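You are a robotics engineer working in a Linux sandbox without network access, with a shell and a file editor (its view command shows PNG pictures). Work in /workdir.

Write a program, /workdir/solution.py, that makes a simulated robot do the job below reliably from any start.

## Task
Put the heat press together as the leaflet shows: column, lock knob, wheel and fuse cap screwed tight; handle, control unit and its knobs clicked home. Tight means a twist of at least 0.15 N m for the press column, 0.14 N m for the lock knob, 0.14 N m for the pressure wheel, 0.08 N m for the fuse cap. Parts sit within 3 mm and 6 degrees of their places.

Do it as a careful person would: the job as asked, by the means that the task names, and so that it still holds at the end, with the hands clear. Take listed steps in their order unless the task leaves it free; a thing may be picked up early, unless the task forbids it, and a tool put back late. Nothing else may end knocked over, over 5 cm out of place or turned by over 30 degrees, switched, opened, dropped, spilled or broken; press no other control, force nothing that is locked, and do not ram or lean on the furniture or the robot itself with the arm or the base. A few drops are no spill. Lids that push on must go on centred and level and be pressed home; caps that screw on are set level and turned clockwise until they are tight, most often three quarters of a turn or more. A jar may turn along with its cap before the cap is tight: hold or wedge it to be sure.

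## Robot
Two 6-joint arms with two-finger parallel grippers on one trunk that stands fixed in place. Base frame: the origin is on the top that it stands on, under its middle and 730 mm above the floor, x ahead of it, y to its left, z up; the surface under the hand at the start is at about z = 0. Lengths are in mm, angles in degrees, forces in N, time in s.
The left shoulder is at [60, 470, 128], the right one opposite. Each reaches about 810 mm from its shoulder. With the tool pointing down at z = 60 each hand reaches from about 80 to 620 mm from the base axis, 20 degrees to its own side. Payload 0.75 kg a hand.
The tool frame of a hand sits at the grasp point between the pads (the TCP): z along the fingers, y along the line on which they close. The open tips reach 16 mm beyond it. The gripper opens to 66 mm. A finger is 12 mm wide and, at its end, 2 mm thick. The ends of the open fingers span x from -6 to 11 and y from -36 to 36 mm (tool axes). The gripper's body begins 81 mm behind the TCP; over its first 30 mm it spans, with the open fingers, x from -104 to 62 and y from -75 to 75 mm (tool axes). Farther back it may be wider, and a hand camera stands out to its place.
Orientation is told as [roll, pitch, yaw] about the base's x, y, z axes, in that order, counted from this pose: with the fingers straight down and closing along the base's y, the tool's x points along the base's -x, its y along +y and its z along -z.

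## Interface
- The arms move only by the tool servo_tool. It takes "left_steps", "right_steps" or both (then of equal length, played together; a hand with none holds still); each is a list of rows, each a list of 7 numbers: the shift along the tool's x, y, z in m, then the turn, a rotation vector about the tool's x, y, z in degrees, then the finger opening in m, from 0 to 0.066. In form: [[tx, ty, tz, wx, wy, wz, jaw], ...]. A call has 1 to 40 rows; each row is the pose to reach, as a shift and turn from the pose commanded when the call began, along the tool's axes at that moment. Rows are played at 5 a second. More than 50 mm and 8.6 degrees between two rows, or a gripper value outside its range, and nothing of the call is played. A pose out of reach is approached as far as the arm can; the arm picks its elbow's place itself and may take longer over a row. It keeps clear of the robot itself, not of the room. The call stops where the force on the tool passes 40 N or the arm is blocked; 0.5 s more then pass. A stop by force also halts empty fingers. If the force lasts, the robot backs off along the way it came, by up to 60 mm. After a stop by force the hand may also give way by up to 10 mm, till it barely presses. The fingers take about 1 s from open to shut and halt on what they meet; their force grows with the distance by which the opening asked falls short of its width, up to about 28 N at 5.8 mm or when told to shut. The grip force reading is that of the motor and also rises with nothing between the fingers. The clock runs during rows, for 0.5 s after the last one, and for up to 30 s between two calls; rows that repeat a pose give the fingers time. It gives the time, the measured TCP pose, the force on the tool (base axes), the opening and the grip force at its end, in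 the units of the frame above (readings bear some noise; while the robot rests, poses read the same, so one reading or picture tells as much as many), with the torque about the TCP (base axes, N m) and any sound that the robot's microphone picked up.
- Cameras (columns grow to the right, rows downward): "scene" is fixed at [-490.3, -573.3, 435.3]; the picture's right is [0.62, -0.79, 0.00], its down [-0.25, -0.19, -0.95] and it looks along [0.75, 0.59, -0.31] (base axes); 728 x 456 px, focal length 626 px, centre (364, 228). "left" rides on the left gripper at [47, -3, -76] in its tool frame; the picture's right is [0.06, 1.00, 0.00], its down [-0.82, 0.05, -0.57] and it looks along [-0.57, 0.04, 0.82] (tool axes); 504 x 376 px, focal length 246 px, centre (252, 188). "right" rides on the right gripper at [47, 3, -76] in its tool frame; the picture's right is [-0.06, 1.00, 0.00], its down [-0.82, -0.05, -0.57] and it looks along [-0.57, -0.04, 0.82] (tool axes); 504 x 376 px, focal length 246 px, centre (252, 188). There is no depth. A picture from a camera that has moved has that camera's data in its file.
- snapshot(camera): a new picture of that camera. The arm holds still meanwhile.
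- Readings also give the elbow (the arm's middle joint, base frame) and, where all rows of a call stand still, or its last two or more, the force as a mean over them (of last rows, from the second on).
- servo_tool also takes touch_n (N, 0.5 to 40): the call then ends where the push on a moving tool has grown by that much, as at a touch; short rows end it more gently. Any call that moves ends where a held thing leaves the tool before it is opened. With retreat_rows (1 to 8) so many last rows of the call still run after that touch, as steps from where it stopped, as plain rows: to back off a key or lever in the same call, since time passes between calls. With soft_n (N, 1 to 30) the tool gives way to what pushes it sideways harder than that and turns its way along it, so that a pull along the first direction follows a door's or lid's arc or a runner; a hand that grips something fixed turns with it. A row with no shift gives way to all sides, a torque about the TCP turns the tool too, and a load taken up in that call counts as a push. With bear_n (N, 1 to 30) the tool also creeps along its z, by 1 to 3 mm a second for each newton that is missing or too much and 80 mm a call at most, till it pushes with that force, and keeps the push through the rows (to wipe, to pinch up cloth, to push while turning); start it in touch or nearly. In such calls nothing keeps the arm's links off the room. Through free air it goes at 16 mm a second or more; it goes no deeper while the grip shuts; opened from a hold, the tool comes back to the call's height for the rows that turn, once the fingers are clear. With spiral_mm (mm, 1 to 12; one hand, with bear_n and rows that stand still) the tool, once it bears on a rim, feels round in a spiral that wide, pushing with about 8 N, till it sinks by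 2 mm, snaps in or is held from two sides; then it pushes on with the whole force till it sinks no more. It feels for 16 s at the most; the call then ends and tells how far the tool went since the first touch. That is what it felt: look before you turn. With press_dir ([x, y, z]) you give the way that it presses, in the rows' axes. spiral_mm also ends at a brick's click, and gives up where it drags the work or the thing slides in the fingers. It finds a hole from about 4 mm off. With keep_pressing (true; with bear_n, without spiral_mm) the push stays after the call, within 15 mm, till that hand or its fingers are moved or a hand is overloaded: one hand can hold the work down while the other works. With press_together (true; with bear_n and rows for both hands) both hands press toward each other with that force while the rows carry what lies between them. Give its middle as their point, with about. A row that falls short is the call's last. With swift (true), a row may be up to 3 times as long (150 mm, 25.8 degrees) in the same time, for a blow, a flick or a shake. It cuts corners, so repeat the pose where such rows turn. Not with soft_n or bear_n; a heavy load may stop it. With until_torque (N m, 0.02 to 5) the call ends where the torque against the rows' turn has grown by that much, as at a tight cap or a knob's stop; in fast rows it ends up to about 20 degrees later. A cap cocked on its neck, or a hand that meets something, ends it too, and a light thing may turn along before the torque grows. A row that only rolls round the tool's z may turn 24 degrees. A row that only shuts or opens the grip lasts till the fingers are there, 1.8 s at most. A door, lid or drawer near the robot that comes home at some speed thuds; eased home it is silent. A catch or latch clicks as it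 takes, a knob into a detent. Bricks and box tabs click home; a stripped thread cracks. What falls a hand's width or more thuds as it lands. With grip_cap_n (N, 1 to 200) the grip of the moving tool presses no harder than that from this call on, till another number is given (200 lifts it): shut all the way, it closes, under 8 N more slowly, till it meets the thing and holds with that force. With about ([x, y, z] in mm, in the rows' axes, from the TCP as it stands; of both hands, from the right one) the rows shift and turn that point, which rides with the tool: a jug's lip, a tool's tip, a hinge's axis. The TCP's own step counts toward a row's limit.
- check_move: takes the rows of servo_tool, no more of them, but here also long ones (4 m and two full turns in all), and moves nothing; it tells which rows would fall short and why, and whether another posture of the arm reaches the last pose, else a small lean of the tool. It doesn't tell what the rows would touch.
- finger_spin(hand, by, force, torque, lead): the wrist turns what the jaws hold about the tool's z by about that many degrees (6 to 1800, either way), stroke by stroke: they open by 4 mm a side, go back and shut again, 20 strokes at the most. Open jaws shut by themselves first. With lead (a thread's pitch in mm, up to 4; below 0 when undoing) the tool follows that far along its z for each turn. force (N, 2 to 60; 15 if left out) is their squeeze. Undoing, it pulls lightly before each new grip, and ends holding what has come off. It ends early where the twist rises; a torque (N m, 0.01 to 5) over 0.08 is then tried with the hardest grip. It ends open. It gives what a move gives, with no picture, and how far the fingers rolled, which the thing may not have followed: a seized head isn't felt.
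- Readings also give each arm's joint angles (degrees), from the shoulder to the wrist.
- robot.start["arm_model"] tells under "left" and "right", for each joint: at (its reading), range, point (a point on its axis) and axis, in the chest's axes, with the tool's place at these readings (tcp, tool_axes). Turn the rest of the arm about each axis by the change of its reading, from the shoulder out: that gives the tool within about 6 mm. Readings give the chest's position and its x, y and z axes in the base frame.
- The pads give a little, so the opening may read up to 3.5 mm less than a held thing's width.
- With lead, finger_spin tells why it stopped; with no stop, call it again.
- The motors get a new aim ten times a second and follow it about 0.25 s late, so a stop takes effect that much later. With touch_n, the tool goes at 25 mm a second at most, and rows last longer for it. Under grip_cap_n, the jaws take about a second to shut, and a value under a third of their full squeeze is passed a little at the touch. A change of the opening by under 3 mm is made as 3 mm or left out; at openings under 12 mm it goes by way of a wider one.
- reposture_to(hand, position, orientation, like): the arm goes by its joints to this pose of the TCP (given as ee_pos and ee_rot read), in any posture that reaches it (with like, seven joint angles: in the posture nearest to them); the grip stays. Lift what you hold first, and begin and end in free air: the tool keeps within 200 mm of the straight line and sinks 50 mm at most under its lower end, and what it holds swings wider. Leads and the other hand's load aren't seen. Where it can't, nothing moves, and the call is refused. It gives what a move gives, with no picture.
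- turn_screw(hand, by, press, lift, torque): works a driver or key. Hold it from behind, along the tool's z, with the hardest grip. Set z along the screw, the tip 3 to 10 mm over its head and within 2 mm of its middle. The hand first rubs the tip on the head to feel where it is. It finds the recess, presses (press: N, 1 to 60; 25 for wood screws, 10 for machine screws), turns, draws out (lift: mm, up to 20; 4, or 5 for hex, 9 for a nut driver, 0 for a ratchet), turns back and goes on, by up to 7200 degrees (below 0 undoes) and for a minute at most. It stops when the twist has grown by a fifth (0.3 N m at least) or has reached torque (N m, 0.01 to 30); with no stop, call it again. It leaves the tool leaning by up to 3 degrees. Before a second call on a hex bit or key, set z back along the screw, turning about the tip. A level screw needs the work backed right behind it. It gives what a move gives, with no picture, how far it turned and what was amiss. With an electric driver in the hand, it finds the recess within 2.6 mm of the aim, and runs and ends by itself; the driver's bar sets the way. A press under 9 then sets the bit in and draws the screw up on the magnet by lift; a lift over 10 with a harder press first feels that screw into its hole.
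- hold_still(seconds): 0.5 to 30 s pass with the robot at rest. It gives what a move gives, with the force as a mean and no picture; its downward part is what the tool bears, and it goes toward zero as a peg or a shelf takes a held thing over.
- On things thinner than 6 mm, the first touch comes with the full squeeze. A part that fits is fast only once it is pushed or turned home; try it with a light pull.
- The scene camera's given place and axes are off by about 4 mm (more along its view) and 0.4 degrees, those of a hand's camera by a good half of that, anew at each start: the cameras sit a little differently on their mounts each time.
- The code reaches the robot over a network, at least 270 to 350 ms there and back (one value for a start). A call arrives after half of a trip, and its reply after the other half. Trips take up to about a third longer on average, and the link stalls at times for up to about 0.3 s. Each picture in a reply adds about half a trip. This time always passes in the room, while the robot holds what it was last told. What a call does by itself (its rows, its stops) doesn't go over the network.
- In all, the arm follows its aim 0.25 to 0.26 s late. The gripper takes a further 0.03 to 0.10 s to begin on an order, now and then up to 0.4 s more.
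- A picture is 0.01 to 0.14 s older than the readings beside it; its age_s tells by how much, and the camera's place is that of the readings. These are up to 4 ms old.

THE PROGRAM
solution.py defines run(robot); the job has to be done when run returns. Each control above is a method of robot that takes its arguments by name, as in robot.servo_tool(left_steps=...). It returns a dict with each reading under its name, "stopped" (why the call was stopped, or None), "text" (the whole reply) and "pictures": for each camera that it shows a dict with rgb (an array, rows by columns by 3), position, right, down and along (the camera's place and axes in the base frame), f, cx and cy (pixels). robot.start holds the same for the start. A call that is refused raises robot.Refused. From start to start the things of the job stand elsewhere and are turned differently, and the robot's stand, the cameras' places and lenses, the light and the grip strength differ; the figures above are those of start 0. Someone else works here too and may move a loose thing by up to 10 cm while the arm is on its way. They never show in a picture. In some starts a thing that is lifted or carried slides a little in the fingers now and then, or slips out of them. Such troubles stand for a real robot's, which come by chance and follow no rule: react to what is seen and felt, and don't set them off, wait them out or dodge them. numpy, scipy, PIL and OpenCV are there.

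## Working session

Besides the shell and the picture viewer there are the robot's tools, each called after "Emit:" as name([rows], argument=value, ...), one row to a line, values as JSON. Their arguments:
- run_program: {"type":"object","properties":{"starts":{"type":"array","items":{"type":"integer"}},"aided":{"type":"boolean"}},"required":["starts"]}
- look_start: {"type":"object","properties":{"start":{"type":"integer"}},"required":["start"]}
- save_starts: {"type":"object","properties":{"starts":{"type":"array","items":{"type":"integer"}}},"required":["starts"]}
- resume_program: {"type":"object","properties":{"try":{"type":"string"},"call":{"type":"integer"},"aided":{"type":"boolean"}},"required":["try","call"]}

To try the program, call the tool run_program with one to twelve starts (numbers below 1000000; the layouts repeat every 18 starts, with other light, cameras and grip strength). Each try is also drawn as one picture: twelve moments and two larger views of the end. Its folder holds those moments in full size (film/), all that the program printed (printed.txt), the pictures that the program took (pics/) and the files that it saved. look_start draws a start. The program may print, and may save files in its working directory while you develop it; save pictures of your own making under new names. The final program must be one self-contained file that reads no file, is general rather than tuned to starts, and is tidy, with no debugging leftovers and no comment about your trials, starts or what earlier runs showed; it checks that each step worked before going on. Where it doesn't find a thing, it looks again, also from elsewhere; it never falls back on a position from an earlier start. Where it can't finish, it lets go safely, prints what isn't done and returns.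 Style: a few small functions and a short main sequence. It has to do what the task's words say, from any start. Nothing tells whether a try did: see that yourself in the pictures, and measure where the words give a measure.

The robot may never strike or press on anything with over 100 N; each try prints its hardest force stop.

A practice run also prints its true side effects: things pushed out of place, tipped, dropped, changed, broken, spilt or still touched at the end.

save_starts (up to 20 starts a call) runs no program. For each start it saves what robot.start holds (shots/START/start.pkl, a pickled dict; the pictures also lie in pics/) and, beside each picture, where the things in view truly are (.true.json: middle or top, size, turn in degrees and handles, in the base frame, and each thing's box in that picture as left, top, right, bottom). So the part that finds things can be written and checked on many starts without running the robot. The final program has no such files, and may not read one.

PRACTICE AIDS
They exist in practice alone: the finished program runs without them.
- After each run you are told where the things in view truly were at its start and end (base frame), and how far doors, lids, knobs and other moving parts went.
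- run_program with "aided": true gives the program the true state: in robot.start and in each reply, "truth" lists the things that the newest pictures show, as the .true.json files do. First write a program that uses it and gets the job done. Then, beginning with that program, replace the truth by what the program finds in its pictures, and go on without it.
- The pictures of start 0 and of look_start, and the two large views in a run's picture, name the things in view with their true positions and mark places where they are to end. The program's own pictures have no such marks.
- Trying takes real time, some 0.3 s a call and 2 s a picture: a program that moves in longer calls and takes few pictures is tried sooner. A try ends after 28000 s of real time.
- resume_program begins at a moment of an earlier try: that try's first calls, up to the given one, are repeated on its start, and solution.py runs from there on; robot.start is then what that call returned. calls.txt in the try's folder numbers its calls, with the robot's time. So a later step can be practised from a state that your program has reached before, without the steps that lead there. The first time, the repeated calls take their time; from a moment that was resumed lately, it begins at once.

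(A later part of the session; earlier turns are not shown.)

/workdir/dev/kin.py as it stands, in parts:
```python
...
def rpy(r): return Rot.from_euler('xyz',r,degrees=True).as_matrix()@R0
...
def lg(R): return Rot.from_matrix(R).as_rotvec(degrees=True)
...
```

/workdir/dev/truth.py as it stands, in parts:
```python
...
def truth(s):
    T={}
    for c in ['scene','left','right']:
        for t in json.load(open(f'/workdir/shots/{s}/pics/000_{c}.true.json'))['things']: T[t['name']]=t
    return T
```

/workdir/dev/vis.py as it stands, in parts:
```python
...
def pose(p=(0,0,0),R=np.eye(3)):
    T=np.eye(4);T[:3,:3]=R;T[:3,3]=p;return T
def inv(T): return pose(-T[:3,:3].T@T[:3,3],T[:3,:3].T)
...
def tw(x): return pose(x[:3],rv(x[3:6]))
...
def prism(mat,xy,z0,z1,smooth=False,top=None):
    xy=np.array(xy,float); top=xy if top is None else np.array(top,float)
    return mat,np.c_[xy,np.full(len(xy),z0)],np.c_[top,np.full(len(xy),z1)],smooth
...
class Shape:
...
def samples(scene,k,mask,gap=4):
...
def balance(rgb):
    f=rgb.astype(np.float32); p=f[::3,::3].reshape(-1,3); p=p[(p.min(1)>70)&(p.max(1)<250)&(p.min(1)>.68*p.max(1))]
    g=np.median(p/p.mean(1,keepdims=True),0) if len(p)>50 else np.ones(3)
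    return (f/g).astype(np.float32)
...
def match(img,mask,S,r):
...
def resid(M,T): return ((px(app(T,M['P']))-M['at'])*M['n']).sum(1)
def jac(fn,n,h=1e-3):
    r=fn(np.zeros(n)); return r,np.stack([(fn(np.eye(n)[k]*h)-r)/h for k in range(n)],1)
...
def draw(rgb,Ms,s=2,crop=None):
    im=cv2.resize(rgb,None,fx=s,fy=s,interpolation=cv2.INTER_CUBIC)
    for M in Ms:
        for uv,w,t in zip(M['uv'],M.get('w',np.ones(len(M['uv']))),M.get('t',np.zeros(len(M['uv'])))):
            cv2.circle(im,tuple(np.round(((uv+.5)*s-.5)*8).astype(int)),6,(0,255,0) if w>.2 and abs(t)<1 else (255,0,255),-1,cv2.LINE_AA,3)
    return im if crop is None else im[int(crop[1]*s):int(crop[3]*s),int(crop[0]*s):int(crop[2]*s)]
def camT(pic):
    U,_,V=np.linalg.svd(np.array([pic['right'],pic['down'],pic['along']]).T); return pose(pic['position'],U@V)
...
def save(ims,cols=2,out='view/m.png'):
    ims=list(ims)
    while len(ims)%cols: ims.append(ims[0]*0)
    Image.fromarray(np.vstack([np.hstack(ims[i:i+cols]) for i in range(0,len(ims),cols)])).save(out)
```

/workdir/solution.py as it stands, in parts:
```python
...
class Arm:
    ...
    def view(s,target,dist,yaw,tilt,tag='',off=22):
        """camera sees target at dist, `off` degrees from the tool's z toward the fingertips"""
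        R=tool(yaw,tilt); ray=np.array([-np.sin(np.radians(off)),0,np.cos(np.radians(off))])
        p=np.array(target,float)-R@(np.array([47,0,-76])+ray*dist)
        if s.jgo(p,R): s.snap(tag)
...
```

```bash
cd /workdir
cat > dev/fingerfit.py <<'EOF'
from vis import *
G=dict(xa=-6,xb=6,y0=0,y1=2,zt=16,xc=-10,xd=10,y2=3,y3=25)
def fingers(g,w):
    g=type('G',(),g); S=[]
    for s in (1,-1):
        r=lambda xa,xb,y0,y1:np.array([[xb,s*(y1+w/2)],[xa,s*(y1+w/2)],[xa,s*(y0+w/2)],[xb,s*(y0+w/2)]])[::s]
        S.append(prism('black',r(g.xc,g.xd,g.y2,g.y3),-25,g.zt,top=r(g.xa,g.xb,g.y0,g.y1)))
    return Shape(*S)
sets=[]
for s in range(18):
    d=pickle.load(open(f'shots/{s}/start.pkl','rb'))
    for side in ('left','right'):
        sets.append(dict(name=(s,side),mount=inv(pose(d[side+'_ee_pos'],rpy(d[side+'_ee_rot'])))@camT(d['pictures'][side]),pics=[(d['pictures'][side]['rgb'],d[side+'_width'])]))
        if s in(2,12):
            sets[-1]['pics']+=[(e['pic']['rgb'],e['w']) for e in pickle.load(open(f'runs/006_start{s}/log.pkl','rb')) if e['kind']=='pic' and e['tag']=='finger' and e['side']==side and e['w']>5]
for S in sets: S['x']=np.zeros(6); S['img']=[balance(p[0]) for p in S['pics']]
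keys=list(G); nomask=np.zeros((376,504),bool); W0=np.diag(1/np.array([1.5,1.5,1.5,.2,.2,.2])**2)
for r in (30,20,12,8,6,4,3,2,2):
    HH=np.eye(len(keys))*.1; bb=np.zeros(len(keys)); sh={}
    for S in sets:
        H=np.zeros((6+len(keys),)*2); b=np.zeros(len(H)); S['M']=[]
        for img,(rgb,w) in zip(S['img'],S['pics']):
            if w not in sh: f=fingers(G,w); sh[w]=f,[(fingers({**G,k:G[k]+.01},w).E-f.E)/.01 for k in keys]
            f,dE=sh[w]; T=inv(S['mount']@tw(S['x'])); sm=samples([(f,T)],0,nomask,2)
            k=(sm['ma']!=sm['mb'])&(sm['P'][:,2]>np.where(sm['P'][:,0]>0,-12,-22)); M=match(img,nomask,{a:v[k] for a,v in sm.items()},r); S['M'].append(M)
            dP=np.stack([d[M['e'],:3]*(1-M['u'][:,None])+d[M['e'],3:6]*M['u'][:,None] for d in dE],-1)
            e,J=jac(lambda d:resid(dict(M,P=M['P']+dP@d[6:]),inv(S['mount']@tw(S['x']+d[:6]))),len(H)); s_=max(r/3,.5); w=M['w']/(1+(e/s_)**2)/s_**2*.3
            H+=J.T@(J*w[:,None]); b+=J.T@(w*e)
        H[:6,:6]+=W0; b[:6]+=W0@S['x']; K=H[6:,:6]@np.linalg.inv(H[:6,:6]); HH+=H[6:,6:]-K@H[:6,6:]; bb+=b[6:]-K@b[:6]; S['Hb']=H,b
    dx=-np.linalg.solve(HH,bb)
    for k,d in zip(keys,dx): G[k]+=d
    for S in sets: H,b=S['Hb']; S['x']-=np.linalg.solve(H[:6,:6],b[:6]+H[:6,6:]@dx)
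    print({k:round(float(x),2) for k,x in G.items()})
print(np.std([S['x'] for S in sets],0))
for side in ('left','right'):
    A=[S['mount']@tw(S['x']) for S in sets if S['name'][1]==side]; N=[S['mount'] for S in sets if S['name'][1]==side]
    print(side,np.mean([a[:3,3] for a in A],0),np.std([a[:3,3] for a in A],0),np.mean([a[:3,3] for a in N],0),np.std([a[:3,3] for a in N],0))
ims=[]
for S in sets:
    if len(S['pics'])>1:
        D=S['mount']@tw(S['x'])@inv(S['mount']); print(S['name'],D[:3,3],lg(D[:3,:3]),[p[1] for p in S['pics']]); ims+=[draw(S['pics'][k][0],[S['M'][k]],1.5,(60,110,444,290)) for k in (1,4)]
save(ims)
EOF
python3 dev/fingerfit.py
```

```text
{'xa': -2.35, 'xb': 7.87, 'y0': 0.44, 'y1': 3.77, 'zt': 14.78, 'xc': -12.58, 'xd': 12.64, 'y2': 2.99, 'y3': 26.69}
{'xa': -0.89, 'xb': 8.9, 'y0': 0.01, 'y1': 2.07, 'zt': 14.14, 'xc': -14.55, 'xd': 14.76, 'y2': 3.76, 'y3': 25.08}
{'xa': -0.68, 'xb': 9.23, 'y0': -0.09, 'y1': 1.11, 'zt': 14.05, 'xc': -14.85, 'xd': 16.13, 'y2': 3.87, 'y3': 21.88}
{'xa': -0.67, 'xb': 9.28, 'y0': -0.08, 'y1': 1.09, 'zt': 14.13, 'xc': -14.74, 'xd': 16.8, 'y2': 3.82, 'y3': 19.94}
{'xa': -0.68, 'xb': 9.28, 'y0': -0.07, 'y1': 1.22, 'zt': 14.2, 'xc': -14.71, 'xd': 16.98, 'y2': 3.82, 'y3': 19.44}
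{'xa': -0.68, 'xb': 9.28, 'y0': -0.06, 'y1': 1.34, 'zt': 14.22, 'xc': -14.76, 'xd': 17.0, 'y2': 3.84, 'y3': 19.32}
{'xa': -0.68, 'xb': 9.28, 'y0': -0.06, 'y1': 1.4, 'zt': 14.24, 'xc': -14.79, 'xd': 16.99, 'y2': 3.86, 'y3': 19.3}
{'xa': -0.68, 'xb': 9.27, 'y0': -0.06, 'y1': 1.45, 'zt': 14.24, 'xc': -14.81, 'xd': 16.99, 'y2': 3.87, 'y3': 19.25}
{'xa': -0.68, 'xb': 9.26, 'y0': -0.06, 'y1': 1.46, 'zt': 14.25, 'xc': -14.81, 'xd': 16.99, 'y2': 3.87, 'y3': 19.24}
[1.48 1.2  2.32 0.06 0.09 0.12]
left [ 47.16  -3.04 -76.76] [1.75 1.27 1.9 ] [ 47.27  -2.69 -76.32] [0.56 0.57 0.15]
right [ 47.34   2.61 -75.96] [1.6  1.43 1.91] [ 47.23   2.68 -76.4 ] [0.62 0.49 0.18]
(2, 'left') [-0.34 -0.76  0.72] [-0.16  0.12  0.05] [66.0, 66.0, 49.9, 35.0, 19.9, 10.1, 65.5]
(2, 'right') [-1.42  1.06  2.09] [0.1  0.06 0.02] [66.0, 66.0, 49.9, 35.0, 19.9, 10.1, 66.0]
(12, 'left') [-2.32 -1.77  1.16] [ 0.08 -0.01 -0.29] [65.9, 65.9, 50.0, 34.9, 20.2, 10.1, 65.9]
(12, 'right') [-1.73  0.49 -1.86] [ 0.11 -0.24 -0.01] [65.9, 65.9, 50.0, 34.9, 20.2, 10.1, 65.5]
```

View /workdir/view/m.png

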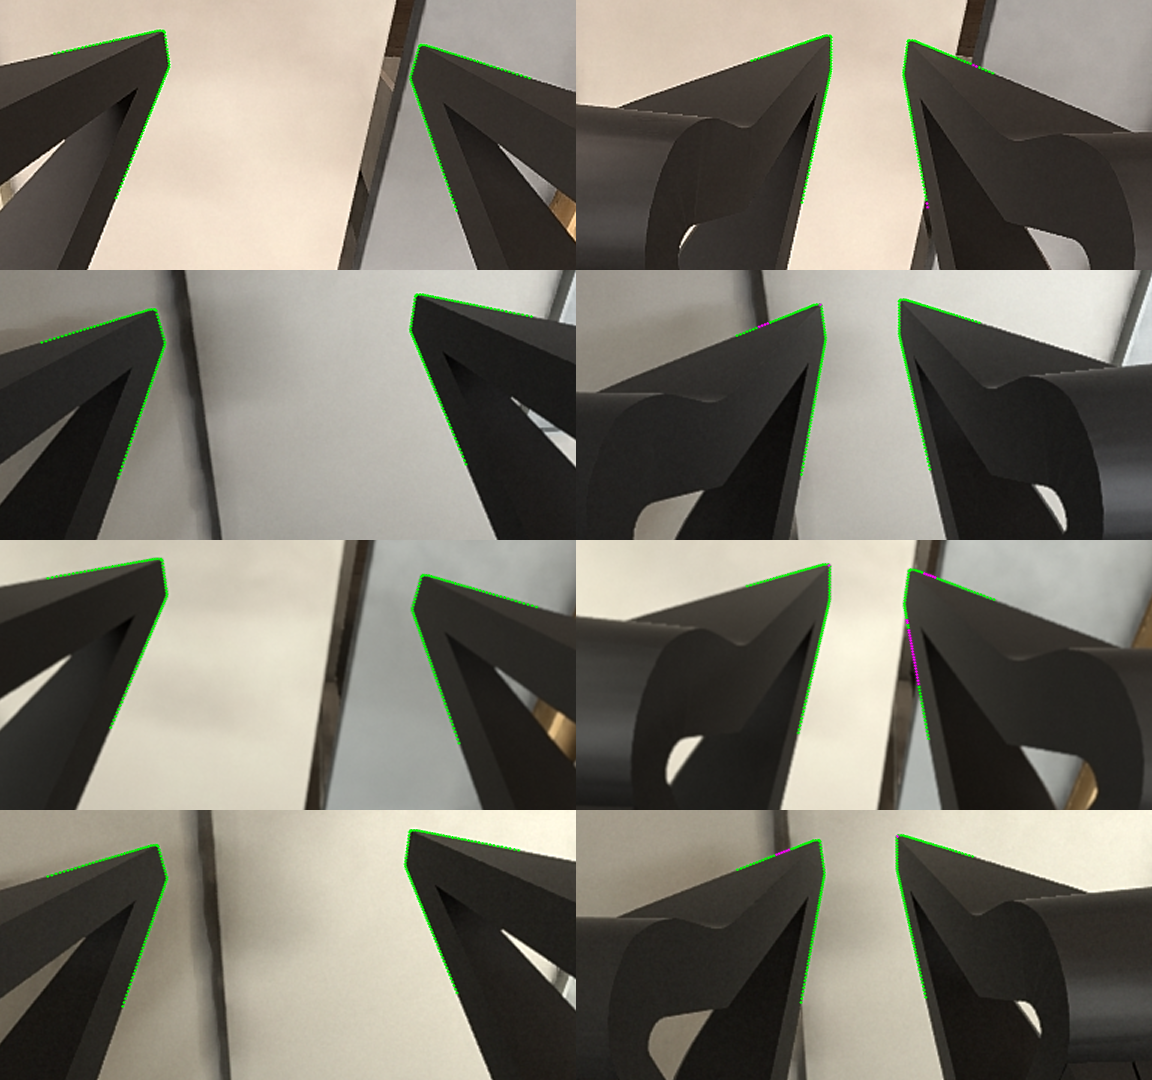

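```bash
cd /workdir; mkdir -p src; cat > src/a_geom.py <<'EOF'
"""Puts the heat press together in the order of its leaflet.

Lengths are in mm and angles in degrees; a pose is a 4 x 4 matrix. Every part is found in the
hand cameras' pictures by fitting its outline, and the same fits correct the arms' readings.
"""
from dataclasses import dataclass, field
from itertools import product

import cv2
import numpy as np
from scipy.spatial.transform import Rotation

# ---------------------------------------------------------------- poses

RAD = np.pi / 180
UP = np.array([0., 0., 1.])
norm = np.linalg.norm


def rotation(vector):
    return cv2.Rodrigues(np.asarray(vector, float) * RAD)[0]


def rotation_vector(matrix):
    return Rotation.from_matrix(matrix[:3, :3]).as_rotvec(degrees=True)


def pose(place=(0, 0, 0), axes=np.eye(3)):
    result = np.eye(4)
    result[:3, :3], result[:3, 3] = axes, place
    return result


def shift(x=0., y=0., z=0.):
    return pose((x, y, z))


def turn(x=0., y=0., z=0.):
    return pose(axes=rotation((x, y, z)))


def inverse(frame):
    return pose(-frame[:3, :3].T @ frame[:3, 3], frame[:3, :3].T)


def apply(frame, points):
    return np.asarray(points) @ frame[:3, :3].T + frame[:3, 3]


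def from_twist(twist):
    return pose(twist[:3], rotation(twist[3:]))


def to_twist(frame):
    return np.r_[frame[:3, 3], rotation_vector(frame)]


def unit(vectors):
    return vectors / (norm(vectors, axis=-1, keepdims=True) + 1e-12)


def heading(vector):
    return np.arctan2(vector[1], vector[0]) / RAD


def angle_between(a, b):
    return np.arccos(np.clip(unit(a) @ unit(b), -1, 1)) / RAD


def spread(sigmas, frame=np.eye(4)):
    """Covariance of a twist of the frame, from deviations along and about the outer axes."""
    axes = np.kron(np.eye(2), frame[:3, :3])
    return axes.T @ np.diag(np.square(sigmas, dtype=float)) @ axes


# ---------------------------------------------------------------- kinematics

UPPER_ARM, UPPER_ARM_BEND, FOREARM, WRIST_TO_TCP = 305.85, 11.23, 300., 199.8
JOINT_RANGE = np.array([[-175, -104, 2, -175, -105, -175], [175, 70, 178, 175, 126, 175]])
SIGN = {"left": -1, "right": 1}
SHOULDER = {side: np.array([60., -470. * sign, 128.]) for side, sign in SIGN.items()}
TOOL_DOWN = turn(y=180)


def joint_frames(side, q):
    """The frames behind the six joints, and the tool's."""
    sign = SIGN[side]
    waist = pose(SHOULDER[side]) @ turn(z=sign * q[0])
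    upper = waist @ turn(y=q[1] + UPPER_ARM_BEND)
    fore = upper @ shift(z=UPPER_ARM) @ turn(y=q[2] - UPPER_ARM_BEND)
    roll = fore @ shift(z=FOREARM) @ turn(z=sign * q[3])
    pitch = roll @ turn(y=q[4])
    spin = pitch @ turn(z=sign * q[5])
    return np.array([waist, upper, fore, roll, pitch, spin, spin @ shift(z=WRIST_TO_TCP)])


def joint_angles(side, tool):
    """The elbow-up posture for a tool pose; the elbow comes out straight if it is too far."""
    wrist = tool[:3, 3] - WRIST_TO_TCP * tool[:3, 2] - SHOULDER[side]
    span = norm(wrist)
    lean = np.arctan2(np.hypot(*wrist[:2]), wrist[2]) / RAD
    lift, drop = (np.arccos(min((a * a + span * span - b * b) / (2 * a * span), 1)) / RAD
                  for a, b in ((UPPER_ARM, FOREARM), (FOREARM, UPPER_ARM)))
    m = (rotation(UP * heading(wrist)) @ rotation((0, lean + drop, 0))).T @ tool[:3, :3]
    sign = SIGN[side]
    return np.array([sign * heading(wrist), lean - lift - UPPER_ARM_BEND,
                     lift + drop + UPPER_ARM_BEND, sign * heading(m[:, 2]),
                     np.arccos(min(m[2, 2], 1)) / RAD, sign * heading((-m[2, 0], m[2, 1]))])


def comfortable(q):
    """True if the posture keeps off the joints' stops, the straight elbow and the straight wrist."""
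    return bool(np.all(q > JOINT_RANGE[0] + 6) and np.all(q < JOINT_RANGE[1] - 6)
                and q[2] > 27 and q[4] > 14 and abs(q[3]) < 110)


def read_pose(reply, side):
    axes = Rotation.from_euler("xyz", reply[side + "_ee_rot"], degrees=True).as_matrix()
    return pose(reply[side + "_ee_pos"], axes) @ TOOL_DOWN


EOF
cat > src/b_shape.py <<'EOF'
# ---------------------------------------------------------------- shapes

COLOURS = {"pale": (190, 190, 190), "teal": (50, 135, 142), "black": (50, 50, 53),
           "hole": (20, 35, 38), "red": (190, 68, 60), "blue": (55, 92, 180),
           "orange": (225, 135, 55), "gold": (160, 130, 45), "wood": (185, 148, 100),
           "yellow": (225, 185, 70), "metal": (170, 170, 175), "white": (215, 212, 205)}
CIRCLE = 1.005 * np.array([(np.cos(a), np.sin(a)) for a in np.arange(24) * np.pi / 12]) / 2
SQUARE = np.array([(1, 1), (-1, 1), (-1, -1), (1, -1)]) / 2


@dataclass
class Solid:
    """A convex solid between a lower and an upper outline."""
    colour: str
    lower: np.ndarray
    upper: np.ndarray

    def __post_init__(self):
        lower, upper, count = self.lower, self.upper, len(self.lower)
        next_lower, next_upper = np.roll(lower, -1, 0), np.roll(upper, -1, 0)
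        sides = unit(np.cross(next_lower - lower, upper - lower))
        self.normals = np.vstack([sides, UP, -UP])
        self.offsets = np.r_[(sides * lower).sum(1), upper[0, 2], -lower[0, 2]]
        self.corners = np.vstack([lower, upper])
        self.centre = self.corners.mean(0)
        self.radius = norm(self.corners - self.centre, axis=1).max()
        up, sharp = np.tile(UP, (count, 1)), np.ones(count)
        # An edge is its two ends, the normals of its two faces and whether it is a crease.
        self.edges = np.c_[upper, next_upper, sides, up, sharp]
        if upper[0, 2] - lower[0, 2] > .5:
            self.edges = np.vstack([
                self.edges, np.c_[lower, next_lower, sides, -up, sharp],
                np.c_[lower, upper, sides, np.roll(sides, 1, 0), sharp * (count == 4)]])


def prism(colour, outline, z0, z1, at=(0, 0), top=None):
    rings = (outline, z0), (outline if top is None else top, z1)
    return Solid(colour, *(np.c_[np.add(ring, at), np.full(len(ring), z)] for ring, z in rings))


def box(colour, length, width, z0, z1, at=(0, 0)):
    return prism(colour, SQUARE * (length, width), z0, z1, at)


def drum(colour, diameter, z0, z1, at=(0, 0), top=None):
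    return prism(colour, CIRCLE * diameter, z0, z1, at, CIRCLE * (top or diameter))


def rim(colour, length, width, wall, z0, z1, at=(0, 0)):
    x, y = at
    return [solid for k in (-.5, .5) for solid in (
        box(colour, wall, width, z0, z1, (x + k * (length - wall), y)),
        box(colour, length, wall, z0, z1, (x, y + k * (width - wall))))]


def finger(side, opening):
    def outline(x0, x1, y0, y1):
        return (np.array([(x1, y1), (x0, y1), (x0, y0), (x1, y0)]) * (1, side))[::side]
    return prism("black", outline(-14.4, 17.4, 3.87, 19.2), -25, 14.25, (0, side * opening / 2),
                 top=outline(-.3, 9.7, -.06, 1.46))


EOF
cat > src/d_fit.py <<'EOF'
# ---------------------------------------------------------------- fitting outlines to pictures

def tint(rgb):
    """Log brightness and two hues, which shade hardly changes."""
    rgb = np.asarray(rgb, np.float32)
    total = np.maximum(rgb.sum(-1), 0) + 40
    return np.stack([.35 * np.log(total), 2 * (rgb[..., 0] - rgb[..., 1]) / total,
                     2 * (rgb[..., 2] - rgb[..., 1]) / total], -1)


TINTS = tint(list(COLOURS.values()))


def white_balanced(rgb):
    pixels = rgb[::3, ::3].reshape(-1, 3).astype(float)
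    low, high = pixels.min(1), pixels.max(1)
    greys = pixels[(low > 70) & (high < 250) & (low > .68 * high)]
    cast = np.median(greys / greys.mean(1, keepdims=True), 0) if len(greys) > 50 else 1
    return (rgb / cast).astype(np.float32)


class View:
    """A hand camera's picture with the posture in which it was taken."""

    def __init__(self, hand, picture, q):
        self.hand, self.q, self.opening = hand, q, hand.width
        self.image = white_balanced(picture["rgb"])
        self.focal, self.centre = picture["f"], np.array([picture["cx"], picture["cy"]]) - .5
        self.hidden = self.finger_mask()

    @property
    def tool(self):
        return self.hand.frames(self.q)[-1]

    @property
    def camera(self):
        return self.tool @ self.hand.mount

    def pixels(self, points):
        return self.centre + self.focal * points[..., :2] / np.maximum(points[..., 2:], 1)

    def rays(self, pixels):
        return unit(np.c_[(pixels - self.centre) / self.focal, np.ones(len(pixels))])

    def shows(self, pixels):
        size = np.array(self.hidden.shape[::-1])
        u, v = np.clip(pixels.round(), 0, size - 1).astype(int).T
        return (pixels > 3).all(1) & (pixels < size - 4).all(1) & (self.hidden[v, u] == 0)

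    def finger_mask(self):
        blade = [(-.3, 0, 14.3), (9.7, 0, 14.3), (9.7, 1.5, 14.3), (20.5, 26, -40),
                 (-26, 7, -58), (-26, 60, -58), (20, 40, -55)]
        knuckle = [(19, 12, -29), (21, 17, -33), (22, 30, -33), (22, 50, -35), (10, 8, -55),
                   (20, 50, -55)]
        mask = np.zeros(self.image.shape[:2], np.uint8)
        for corners, side in product((blade, knuckle), (1, -1)):
            corners = np.add(corners, (0, self.opening / 2, 0)) * (1, side, 1)
            outline = self.pixels(apply(inverse(self.hand.mount), corners))
            cv2.fillConvexPoly(mask, cv2.convexHull(outline.round().astype(np.int32)), 1)
        return cv2.dilate(mask, np.ones((7, 7), np.uint8))


def cast_rays(scene, rays):
    """Distance and colour of what each ray meets first; the scene is in the camera's frame."""
    depth, colour = np.full(len(rays), np.inf), np.zeros(len(rays), int)
    for shape, frame in scene:
        eye, along = inverse(frame)[:3, 3], rays @ frame[:3, :3]
        for solid in shape:
            offset = solid.centre - eye
            near = np.flatnonzero(offset @ offset - (along @ offset) ** 2 < solid.radius ** 2)
            slope = along[near] @ solid.normals.T + 1e-12
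            cut = (solid.offsets - solid.normals @ eye) / slope
            entry = np.where(slope < 0, cut, -np.inf).max(1)
            hit = (entry < np.where(slope > 0, cut, np.inf).min(1)) & (entry > 0) \
                & (entry < depth[near])
            depth[near[hit]], colour[near[hit]] = entry[hit], list(COLOURS).index(solid.colour)
    return depth, colour


@dataclass
class Outline:
    """Points on a shape's visible edges, their normals in the picture and the step in tint there."""
    points: np.ndarray
    pixels: np.ndarray
    normals: np.ndarray
    steps: np.ndarray
    border: np.ndarray


def visible_outline(view, shape, frame, others, gap=3):
    edges = np.vstack([solid.edges for solid in shape])
    to_eye = inverse(frame)[:3, 3] - (edges[:, :3] + edges[:, 3:6]) / 2
    first, second = ((edges[:, k:k + 3] * to_eye).sum(1) > 0 for k in (6, 9))
    drawn = (first != second) | (first & second & (edges[:, 12] > 0))
    span = edges[:, 3:6] - edges[:, :3]
    length = norm(np.cross(span, to_eye), axis=1) / (to_eye ** 2).sum(1) * view.focal / gap * drawn
    ends = np.cumsum(length)
    marks = np.arange(.5, ends[-1])
    edge = np.searchsorted(ends, marks)
    points = edges[edge, 3:6] - ((ends[edge] - marks) / length[edge])[:, None] * span[edge]
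    seen = apply(frame, points)
    keep = (seen[:, 2] > 15) & view.shows(view.pixels(seen))
    points, seen, edge = points[keep], seen[keep], edge[keep]
    pixels = view.pixels(seen)
    normals = unit(view.pixels(apply(frame, points + 1e-3 * span[edge])) - pixels)[:, ::-1] * (1, -1)
    rays = view.rays(np.vstack([pixels, pixels - .7 * normals, pixels + .7 * normals]))
    depth, colour = (a.reshape(3, -1) for a in cast_rays([(shape, frame), *others], rays))
    keep = depth[0] > norm(seen, axis=1) - .6
    return Outline(points[keep], pixels[keep], normals[keep],
                   (TINTS[colour[2]] - TINTS[colour[1]])[keep], (colour[1] != colour[2])[keep])


def edge_scores(outline, change):
    """From 0 to 1, how well changes of tint (points x places x 3) match the outline's edges."""
    size = norm(outline.steps, axis=1)[:, None]
    coloured = (change * outline.steps[:, None]).sum(2) / (size ** 2 + 1e-6)
    plain = np.where(outline.border, .7, .35)[:, None] * np.tanh(norm(change, axis=2) / .08)
    return np.where(size > .15, np.tanh(2.5 * np.maximum(coloured, 0)), plain)


def sample(image, pixels):
    return cv2.remap(image, pixels.astype(np.float32), None, cv2.INTER_LINEAR,
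                     borderMode=cv2.BORDER_REPLICATE)


def best_slide(view, outline, reach):
    """The shift in the picture that lays the outline best on the edges there."""
    stride = max(reach / 16, 1)
    steps = np.arange(-reach, reach + .1, stride)
    slides = np.stack(np.meshgrid(steps, steps), -1).reshape(-1, 2)
    tints = tint(cv2.GaussianBlur(view.image, (0, 0), .7))
    places, across = outline.pixels[:, None] + slides, outline.normals[:, None] * (.7 + .6 * stride)
    scores = edge_scores(outline, sample(tints, places + across) - sample(tints, places - across))
    scores = np.where(sample(view.hidden, places) > 0, .2, scores).mean(0)
    return slides[np.argmax(scores * (1 - .15 * (slides ** 2).sum(1) / reach ** 2))]


def nearest_edges(view, outline, reach):
    """For each outline point the best edge across it: its distance in pixels and its score."""
    steps = np.arange(-reach - 1.5, reach + 1.6, .5)
    places = outline.pixels[:, None] + outline.normals[:, None] * steps[:, None]
    along = outline.normals[:, None, ::-1] * (1, -1)
    profile = sum(sample(view.image, places + k * along) for k in (-1, 0, 1)) / 3
    profile = cv2.GaussianBlur(profile, (5, 1), 1)
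    contrast, tints = norm(profile[:, 4:] - profile[:, :-4], axis=2), tint(profile)
    before, here, after = contrast[:, :-2], contrast[:, 1:-1], contrast[:, 2:]
    scores = edge_scores(outline, tints[:, 6:] - tints[:, :-6])
    scores *= (here >= before) & (here > after) & (sample(view.hidden, places)[:, 3:-3] == 0)
    peaks = steps[3:-3] + .25 * (before - after) / np.minimum(before - 2 * here + after, -1e-6)
    best = np.arange(len(scores)), np.argmax(scores * np.exp(-.4 * (steps[3:-3] / reach) ** 2), 1)
    return np.clip(peaks[best], -reach - 1, reach + 1), scores[best]


def pixel_jacobian(view, frame, points, directions):
    """How far the points move in the picture along the directions with a twist of the frame."""
    seen = apply(frame, points)
    slope = np.c_[directions, -(directions * seen[:, :2]).sum(1) / seen[:, 2]]
    slope = (slope * view.focal / seen[:, 2:]) @ frame[:3, :3]
    return np.c_[slope, np.cross(points, slope) * RAD]


@dataclass
class Fit:
    """A fitted pose, what the picture tells about its twist, and the share of edges found."""
    pose: np.ndarray
    information: np.ndarray
    quality: float = 0.
    count: int = 0


def fit(view, shape, guess, covariance, others=()):
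    """Moves a shape from the guess, as far as the covariance allows, onto the picture's edges."""
    to_camera = inverse(view.camera)
    others = [(other, to_camera @ frame) for other, frame in others]
    start, prior, twist = to_camera @ guess, np.linalg.inv(covariance), np.zeros(6)
    for reach in (None, 8, 5, 3, 2, 1.5):
        frame = start @ from_twist(twist)
        outline = visible_outline(view, shape, frame, others)
        if len(outline.points) < 8:
            return Fit(guess, np.zeros((6, 6)))
        jacobian = pixel_jacobian(view, frame, outline.points, outline.normals)
        doubt = 1.5 + 2.5 * np.sqrt(((jacobian @ covariance) * jacobian).sum(1).mean())
        if reach is None:
            slide = best_slide(view, outline, min(doubt, 45))
            gaps, scores, reach = outline.normals @ slide, np.ones(len(jacobian)), 100
        else:
            reach = min(reach, np.ceil(doubt))
            gaps, scores = nearest_edges(view, outline, reach)
        step = np.zeros(6)
        for scale in np.maximum(reach * np.array([.6, .4, .25, .2]), .45):
            weights = scores ** 2 / (1 + ((gaps - jacobian @ step) / scale) ** 2) / min(scale, 1) / 2
            information = jacobian.T @ (jacobian * weights[:, None])
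            step = np.linalg.solve(information + prior, jacobian.T @ (weights * gaps) - prior @ twist)
        twist = to_twist(from_twist(twist) @ from_twist(step))
    found = ((np.abs(gaps - jacobian @ step) < 1) & (scores > .25))[outline.border]
    return Fit(guess @ from_twist(twist), information, found.sum() / (len(found) + 1), len(found))


EOF
cat > src/e_hand.py <<'EOF'
# ---------------------------------------------------------------- the hands

# An arm's errors: six joint offsets, then the twists of its shoulder and of its camera's mount.
ERROR_SIGMAS = np.array([.6, .6, .6, 3, 2, 3, 4, 4, 3, .6, .6, .3, 1.6, 1.6, 2.2, .2, .2, .2])
# By how much friction leaves each joint beyond its command after it moved up, and down.
JOINT_LAG = np.array([[-.1, -.85, -.5, -.15, -.2, -.2], [.1, .85, .5, .15, .2, .2]])


class Trouble(Exception):
    """A step did not go as planned."""


def picture_pose(picture):
    u, _, v = np.linalg.svd(np.column_stack([picture[k] for k in ("right", "down", "along")]))
    return pose(picture["position"], u @ v)


class Hand:
    """One arm, steered by its joints. Poses that it takes and gives are true ones, not readings."""

    def __init__(self, robot, side):
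        self.robot, self.side, self.jaw, self.command = robot, side, 66., None
        self.errors, self.error_covariance = np.zeros(18), np.diag(ERROR_SIGMAS ** 2)
        self.error_prior = np.linalg.inv(self.error_covariance), np.zeros(18)
        self.lag, self.heard = JOINT_LAG.copy(), ""
        self.given_mount = inverse(read_pose(robot.start, side)) \
            @ picture_pose(robot.start["pictures"][side])
        self.read(robot.start)

    @property
    def mount(self):
        return self.given_mount @ from_twist(self.errors[12:])

    @property
    def footing(self):
        return pose(SHOULDER[self.side]) @ from_twist(self.errors[6:12]) @ pose(-SHOULDER[self.side])

    @property
    def tool(self):
        return self.frames(self.q)[-1]

    def frames(self, q):
        return self.footing @ joint_frames(self.side, q + self.errors[:6])

    def posture(self, tool):
        return joint_angles(self.side, inverse(self.footing) @ tool) - self.errors[:6]

    def error_jacobian(self, q, frame):
        """The twist of a frame that rides on the camera, for a unit of each of the arm's errors."""
        frames, sign, zero = self.frames(q), SIGN[self.side], np.zeros((3, 3))
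        camera = frames[-1] @ self.mount
        joints = [sign * frames[k, :3, 2] if k in (0, 3, 5) else frames[k, :3, 1] for k in range(6)]
        axes = np.vstack([joints, zero, np.eye(3), zero, camera[:3, :3].T])
        pivots = np.vstack([frames[:6, :3, 3], [frames[0, :3, 3]] * 6, [camera[:3, 3]] * 6])
        slides = np.vstack([zero, zero, np.eye(3), zero, camera[:3, :3].T, zero])
        slides += np.cross(axes, frame[:3, 3] - pivots) * RAD
        return np.c_[slides @ frame[:3, :3], axes @ frame[:3, :3]].T

    def read(self, reply):
        self.q = joint_angles(self.side, read_pose(reply, self.side))
        self.width = reply[self.side + "_width"]
        self.force = np.array(reply[self.side + "_wrist_force"])
        self.heard += reply["text"]

    def look(self):
        picture = self.robot.snapshot(camera=self.side)["pictures"][self.side]
        self.q = joint_angles(self.side, picture_pose(picture) @ inverse(self.given_mount))
        return View(self, picture, self.q)

    def sag(self, q):
        """How far the arm's weight turns the joints beyond their command."""
        upper, fore = np.sin((q[1] + UPPER_ARM_BEND) * RAD), np.sin((q[1] + q[2]) * RAD)
        return np.array([0, 1.1 * upper + .65 * fore, .42 * fore, 0, 0, 0])

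    def aim(self, q, motion):
        """The command under which the joints come to rest at q, moving in the given directions."""
        lag = np.select([motion > 0, motion < 0], self.lag, self.lag.mean(0))
        return q - self.sag(q) - lag

    def take_command(self):
        """Makes the commanded pose known by commanding the present one anew."""
        self.command = self.aim(self.q, np.zeros(6))
        tool = joint_frames(self.side, self.command)[-1]
        angles = Rotation.from_matrix((tool @ TOOL_DOWN)[:3, :3]).as_euler("xyz", degrees=True)
        self.read(self.robot.reposture_to(hand=self.side, position=tool[:3, 3].tolist(),
                                          orientation=angles.tolist()))

    def play(self, commands, **options):
        """Plays joint commands, split into rows that are short enough. Tells why it stopped."""
        rows = [self.command]
        for command in commands:
            step = to_twist(inverse(joint_frames(self.side, rows[-1])[-1])
                            @ joint_frames(self.side, command)[-1])
            count = int(max(norm(step[:3]) / 47, norm(step[3:]) / 8.2)) + 1
            rows.extend(np.linspace(rows[-1], command, count + 1)[1:])
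        for first in range(1, len(rows), 40):
            back = inverse(joint_frames(self.side, self.command)[-1])
            twists = [to_twist(back @ joint_frames(self.side, q)[-1]) for q in rows[first:first + 40]]
            steps = [np.r_[t[:3] / 1000, t[3:], self.jaw / 1000].tolist() for t in twists]
            reply = self.robot.servo_tool(**{self.side + "_steps": steps}, **options)
            self.read(reply)
            if reply["stopped"]:
                self.take_command()
                return reply["stopped"]
            self.command = rows[first + len(steps) - 1]
        return None

    def follow(self, postures, rest=1, **options):
        """Moves through the postures, first taking up each joint's friction."""
        path = np.array([self.q, *postures])
        motions = np.diff(path, axis=0) * (np.ptp(path, axis=0) > .03)
        commands = [self.aim(q, motion) for q, motion in zip(path, [motions[0], *motions])]
        return self.play(commands + commands[-1:] * rest, **options)

    def line(self, tool, pace=25., **options):
        """Moves the tool in a straight line, by pace mm a row."""
        start = self.tool
        twist = to_twist(inverse(start) @ tool)
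        count = int(max(norm(twist[:3]) / pace, norm(twist[3:]) / 7)) + 1
        return self.follow([self.posture(start @ from_twist(twist * k / count))
                            for k in range(1, count + 1)], **options)

    def swing(self, tool, pace=44.):
        """Moves to a pose by turning all joints evenly."""
        goal = self.posture(tool)
        frames = [joint_frames(self.side, q)[-1] for q in np.linspace(self.q, goal, 9)]
        steps = np.array([to_twist(inverse(a) @ b) for a, b in zip(frames, frames[1:])])
        count = 8 * max(norm(steps[:, :3], axis=1).max() / pace, norm(steps[:, 3:], axis=1).max() / 8)
        return self.follow(np.linspace(self.q, goal, int(count) + 2)[1:])

    def settle(self, tool, point=np.zeros(3), tolerance=.3):
        """Nudges the joints till a point of the tool lies over its place, learning their friction."""
        goal = self.posture(tool)
        for _ in range(8):
            miss = apply(self.tool, point) - apply(tool, point)
            if norm(miss * (1, 1, .3)) < tolerance and np.abs(goal - self.q).max() < 2 * tolerance:
                return
            motion = (goal - self.q) * (np.abs(goal - self.q) > (.015, .04, .03, .05, .05, .1))
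            push = self.aim(goal, motion)
            if self.play([push] * 4 + [self.aim(goal, np.zeros(6))]):
                return
            learnt = .8 * np.clip(self.q - goal, -.4, .4)
            self.lag += np.array([motion > 0, motion < 0]) * learnt


def find_fingers(view):
    """Fixes the camera's place on the gripper from where the picture shows the fingertips."""
    hand, tool, mask = view.hand, view.tool, view.hidden
    view.hidden = np.ones_like(mask)
    view.hidden[90:240, 70:-70] = 0
    jacobian = -hand.error_jacobian(view.q, tool) * (np.arange(18) >= 12)
    result = fit(view, [finger(side, view.opening) for side in (1, -1)], tool,
                 jacobian @ np.diag(ERROR_SIGMAS ** 2) @ jacobian.T)
    view.hidden = mask
    if result.quality > .6:
        weight = softened(result.information, spread((.3, .3, .4, .2, .2, .2)))
        seen = to_twist(inverse(tool) @ result.pose) + jacobian @ hand.errors
        information, pull = hand.error_prior
        hand.error_prior = (information + jacobian.T @ weight @ jacobian,
                            pull + jacobian.T @ weight @ seen)
    return result.quality > .6


# ---------------------------------------------------------------- calibration

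def softened(information, covariance):
    """The information that is left when an error with this covariance is added."""
    return np.linalg.solve(np.eye(6) + information @ covariance, information)


@dataclass
class Landmark:
    """A thing that rests level at a known height, with all sightings of it in that place."""
    pose: np.ndarray
    sightings: list = field(default_factory=list)

    def __post_init__(self):
        self.level = self.pose[2, 3]

    def add(self, view, result, size):
        seen = inverse(view.camera) @ result.pose
        eye = inverse(seen)[:3, 3]
        depth = np.r_[eye * norm(eye) * .5 / (view.focal * size), 0, 0, 0]
        noise = spread((.3, .3, .3, .15, .15, .1)) + np.outer(depth, depth)
        self.sightings.append((view.hand, view.q, seen, softened(result.information, noise)))

    def equations(self, hands):
        """Normal equations in the hands' errors and, last, this landmark's twist."""
        matrix, vector = np.zeros((42, 42)), np.zeros(42)
        matrix[36:, 36:] = np.linalg.inv(spread((300, 300, .4, .15, .15, 100)))
        vector[36:] = matrix[36:, 36:] @ to_twist(inverse(self.pose) @ levelled(self.pose, self.level))
        for hand, q, seen, weight in self.sightings:
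            miss = to_twist(inverse(self.pose) @ hand.frames(q)[-1] @ hand.mount @ seen)
            jacobian, first = np.c_[np.zeros((6, 36)), np.eye(6)], 18 * hands.index(hand)
            jacobian[:, first:first + 18] = -hand.error_jacobian(q, self.pose)
            weighted = jacobian.T @ weight / np.sqrt(1 + miss @ weight @ miss / 8)
            matrix, vector = matrix + weighted @ jacobian, vector + weighted @ miss
        return matrix, vector


def levelled(frame, height):
    return shift(*frame[:2, 3], height) @ turn(z=heading(frame[:3, 0]))


def calibrate(hands, landmarks, rounds=2):
    """Finds the arms' errors and the landmarks' poses that explain all sightings best."""
    for _ in range(rounds):
        matrix, vector, solved = np.zeros((36, 36)), np.zeros(36), []
        blocks = [slice(0, 18), slice(18, 36)]
        for hand, block in zip(hands, blocks):
            matrix[block, block], pull = hand.error_prior
            vector[block] = pull - matrix[block, block] @ hand.errors
        for landmark in landmarks:
            m, v = landmark.equations(hands)
            solved.append(np.linalg.solve(m[36:, 36:], np.c_[m[36:, :36], v[36:]]))
            matrix += m[:36, :36] - m[:36, 36:] @ solved[-1][:, :36]
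            vector += v[:36] - m[:36, 36:] @ solved[-1][:, 36]
        covariance = np.linalg.inv(matrix)
        step = covariance @ vector
        for hand, block in zip(hands, blocks):
            hand.errors, hand.error_covariance = hand.errors + step[block], covariance[block, block]
        for landmark, own in zip(landmarks, solved):
            landmark.pose = landmark.pose @ from_twist(own[:, 36] - own[:, :36] @ step)


def sight_doubt(view, frame):
    """Covariance of where a thing at a known pose seems to be in this view."""
    jacobian = view.hand.error_jacobian(view.q, frame)
    return 2 * jacobian @ view.hand.error_covariance @ jacobian.T + spread((.5, .5, .5, .2, .2, .15))


EOF
cat > src/c_parts.py <<'EOF'
# ---------------------------------------------------------------- the kit

BOSS, POST, SOCKET = (-40.2, 65.8), (-40.3, -45.5), (78.9, -10.2)
BASE = [box("teal", 240, 210, 5, 12.7), drum("teal", 41.6, 12.7, 44.5, BOSS),
        drum("hole", 15, 44.5, 44.55, BOSS), box("teal", 69.3, 39.4, 12.7, 42.1, POST),
        box("metal", 48.7, 21.8, 42.1, 48.5, POST), *rim("black", 64, 118.5, 3.6, 12.7, 19.5, SOCKET)]


EOF
cat > dev/hooks.py <<'EOF'
# ======== dev hooks (not part of the final program)
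import pickle as _pk, time as _time, os as _os
np.set_printoptions(suppress=True,linewidth=220,precision=2)
_out=None
def P(*a):
    global _out
    if _out is None: _out=open('out.txt','w')
    print(*a,file=_out,flush=True)
class Rec:
    def __init__(s,r): s._r=r; s.start=r.start; s.Refused=r.Refused; s.n=0; s.log=[('start',{},r.start)]; s.truth={t['name']:t for t in r.start.get('truth') or []}
    def __getattr__(s,k):
        f=getattr(s._r,k)
        def g(**kw):
            s.n+=1
            try: d=f(**kw)
            except s.Refused as e: P('   REFUSED',s.n,k,str(e)[:300]); raise
            s.log.append((k,kw,d)); s.truth.update({t['name']:t for t in d.get('truth') or []})
            x=[l for l in d['text'].split('\n') if not l.startswith(('right_','left_','chest','left joints','right joints','truth','time_s','taken','stops so far'))]
            if x: P('   [%d %s t=%s]'%(s.n,k,d.get('time_s')),' / '.join(x)[:400])
            return d
        return g
    def __reduce__(s): return (dict,())
    def dump(s): _pk.dump(s.log,open('rec.pkl','wb'))
def tpose(robot,name):
    t=robot.truth[name]; return shift(t['centre'][0],t['centre'][1],t['foot_top_z'][0])@turn(z=t['yaw'])
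def tstr(robot,name):
    t=robot.truth.get(name); return t and '%s %s yaw %s tilt %s z %s'%(name,t['centre'],t['yaw'],t['tilt'],t['foot_top_z'])
def overlay(view,items,s=2,crop=(0,0,504,260),others=(),text=''):
    im=view.image*(1-.5*(cv2.morphologyEx(view.hidden,cv2.MORPH_GRADIENT,np.ones((2,2)))[...,None]*np.array([-4,1,1])))
    im=cv2.resize(np.clip(im,0,255).astype(np.uint8),None,fx=s,fy=s,interpolation=cv2.INTER_CUBIC); C=inverse(view.camera)
    for i,(shape,T) in enumerate(items):
        o=visible_outline(view,shape,C@T,[(a,C@b) for a,b in list(others)+items[:i]+items[i+1:]])
        if len(o.points)<2: continue
        g,sc=nearest_edges(view,o,1.5)
        for uv,a,b in zip(o.pixels,g,sc): cv2.circle(im,tuple(np.round(((uv+.5)*s-.5)*8).astype(int).tolist()),6,(0,255,0) if b>.25 and abs(a)<1 else (255,0,255),-1,cv2.LINE_AA,3)
    im=im[int(crop[1]*s):int(crop[3]*s),int(crop[0]*s):int(crop[2]*s)].copy()
    if text: cv2.rectangle(im,(0,0),(7*len(text),13),(0,0,0),-1); cv2.putText(im,text,(1,10),0,.38,(255,255,0))
    return im
def sheet(ims,cols=2,out='view/m.png'):
    ims=list(ims)
    while len(ims)%cols: ims.append(ims[0]*0)
    cv2.imwrite(out,np.vstack([np.hstack(ims[i:i+cols]) for i in range(0,len(ims),cols)])[...,::-1])
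def _vget(s): d=dict(s.__dict__); d['image']=np.clip(d['image']*.85+.5,0,255).astype(np.uint8); return d
def _vset(s,d): s.__dict__.update(d); s.image=d['image'].astype(np.float32)/np.float32(.85)
View.__getstate__=_vget; View.__setstate__=_vset
class _Pk(_pk.Pickler):
    def persistent_id(s,o): return o.__name__ if isinstance(o,type) and globals().get(o.__name__) is o and o.__module__==View.__module__ else None
class _Un(_pk.Unpickler):
    def persistent_load(s,n): return globals()[n]
def save(o,f): _Pk(open(f,'wb')).dump(o)
def load(f): return _Un(open(f,'rb')).load()
EOF
cat > dev/e5.py <<'EOF'
def toolpose(p,yaw,tilt=0,roll=0,spin=0): return pose(p)@turn(z=yaw)@turn(y=-tilt)@turn(x=roll)@turn(z=spin)@TOOL_DOWN
def viewpose(h,target,dist,spin,tilt=0,roll=0,off=17):
    T=toolpose(target,heading(np.array(target)-SHOULDER[h.side]),tilt,roll,spin)
    return T@pose(-(np.array([47,0,-76])+dist*np.array([-np.sin(off*RAD),0,np.cos(off*RAD)])))
def startup(robot,views):
    hands=[Hand(robot,s) for s in ('left','right')]
    for h in hands: h.take_command(); h.swing(toolpose([280,-400*SIGN[h.side],260],0))
    lm=Landmark(tpose(robot,'heat press base'))
    for h in hands:
        n=0
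        for dist,spin,tilt,roll in ((300,0,15,0),(270,-70,10,15),(250,-140,15,-10),(260,0,30,-20),(270,70,5,-15),(250,140,15,15)):
            for extra in range(0,50,5):
                T=viewpose(h,lm.pose[:3,3]+[0,0,15],dist,spin,tilt+extra,roll)
                if comfortable(h.posture(T)) and T[2,3]>120 and T[0,3]<410: break
            else: continue
            h.swing(T); v=h.look()
            if n<2: P('fingers',find_fingers(v)); calibrate(hands,[lm]); v.hidden=v.finger_mask()
            n+=1
            r=fit(v,BASE,lm.pose,sight_doubt(v,lm.pose)+spread((2,2,.1,.1,.1,1)))
            P(h.side,'base',round(r.quality,2),r.count,to_twist(inverse(lm.pose)@r.pose))
            if r.quality>.5: lm.add(v,r,200); calibrate(hands,[lm],4)
            views.append(('heat press base',v,tpose(robot,'heat press base')))
        P(h.errors); h.swing(toolpose([280,-400*SIGN[h.side],260],0))
    P(to_twist(lm.pose))
    return hands,lm
EOF
cat > dev/e6.py <<'EOF'
def run(robot):
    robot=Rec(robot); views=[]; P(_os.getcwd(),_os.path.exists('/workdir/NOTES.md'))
    hands,lm=startup(robot,views)
    for h,names in zip(hands,(['press column','press arm','heater head','silicone pad','lower platen','spacer tube','coil spring'],['control unit','handle rod','fuse','time knob','fuse cap','heat knob','handle grip','lock knob','pressure wheel'])):
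        for n in names:
            if n not in robot.truth: continue
            t=robot.truth[n]; c=np.array(t['centre']); top=t['foot_top_z'][1]; a=heading(c-SHOULDER[h.side])
            h.swing(toolpose([c[0],c[1],200],a)); views.append((n,h.look(),tpose(robot,n)))
            for spin,ht,back in ((0,50,45),(100,35,25),(-100,35,25),(0,25,0)):
                T=toolpose([c[0],c[1],max(top+ht,100 if h.side=='left' else 0)],a+spin)@shift(x=back)
                if not comfortable(h.posture(T)): continue
                h.swing(T); m0=h.tool[:3,3]-T[:3,3]; k=robot.n
                if back==0: h.settle(T); P(n,'first',m0,'settled',h.tool[:3,3]-T[:3,3],robot.n-k,h.lag.ravel())
                views.append((n,h.look(),tpose(robot,n)))
                if back==0: P('   creep',h.tool[:3,3]-T[:3,3])
            h.line(toolpose([c[0],c[1],200],a),40)
        h.swing(toolpose([280,-400*SIGN[h.side],260],0))
    save((hands,lm,views,robot.truth),'state.pkl')
EOF
cat > dev/mk.sh <<'EOF'
#!/bin/bash
# usage: dev/mk.sh [dev files...]  -> solution.py = src/* + hooks + files ; always refreshes dev/lib.py (src + hooks)
cd /workdir; cat src/*.py dev/hooks.py > dev/lib.py; cat dev/lib.py "$@" > solution.py; python3 -m py_compile solution.py
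EOF
chmod +x dev/mk.sh; dev/mk.sh dev/e5.py dev/e6.py
```

```text
(no output)
```

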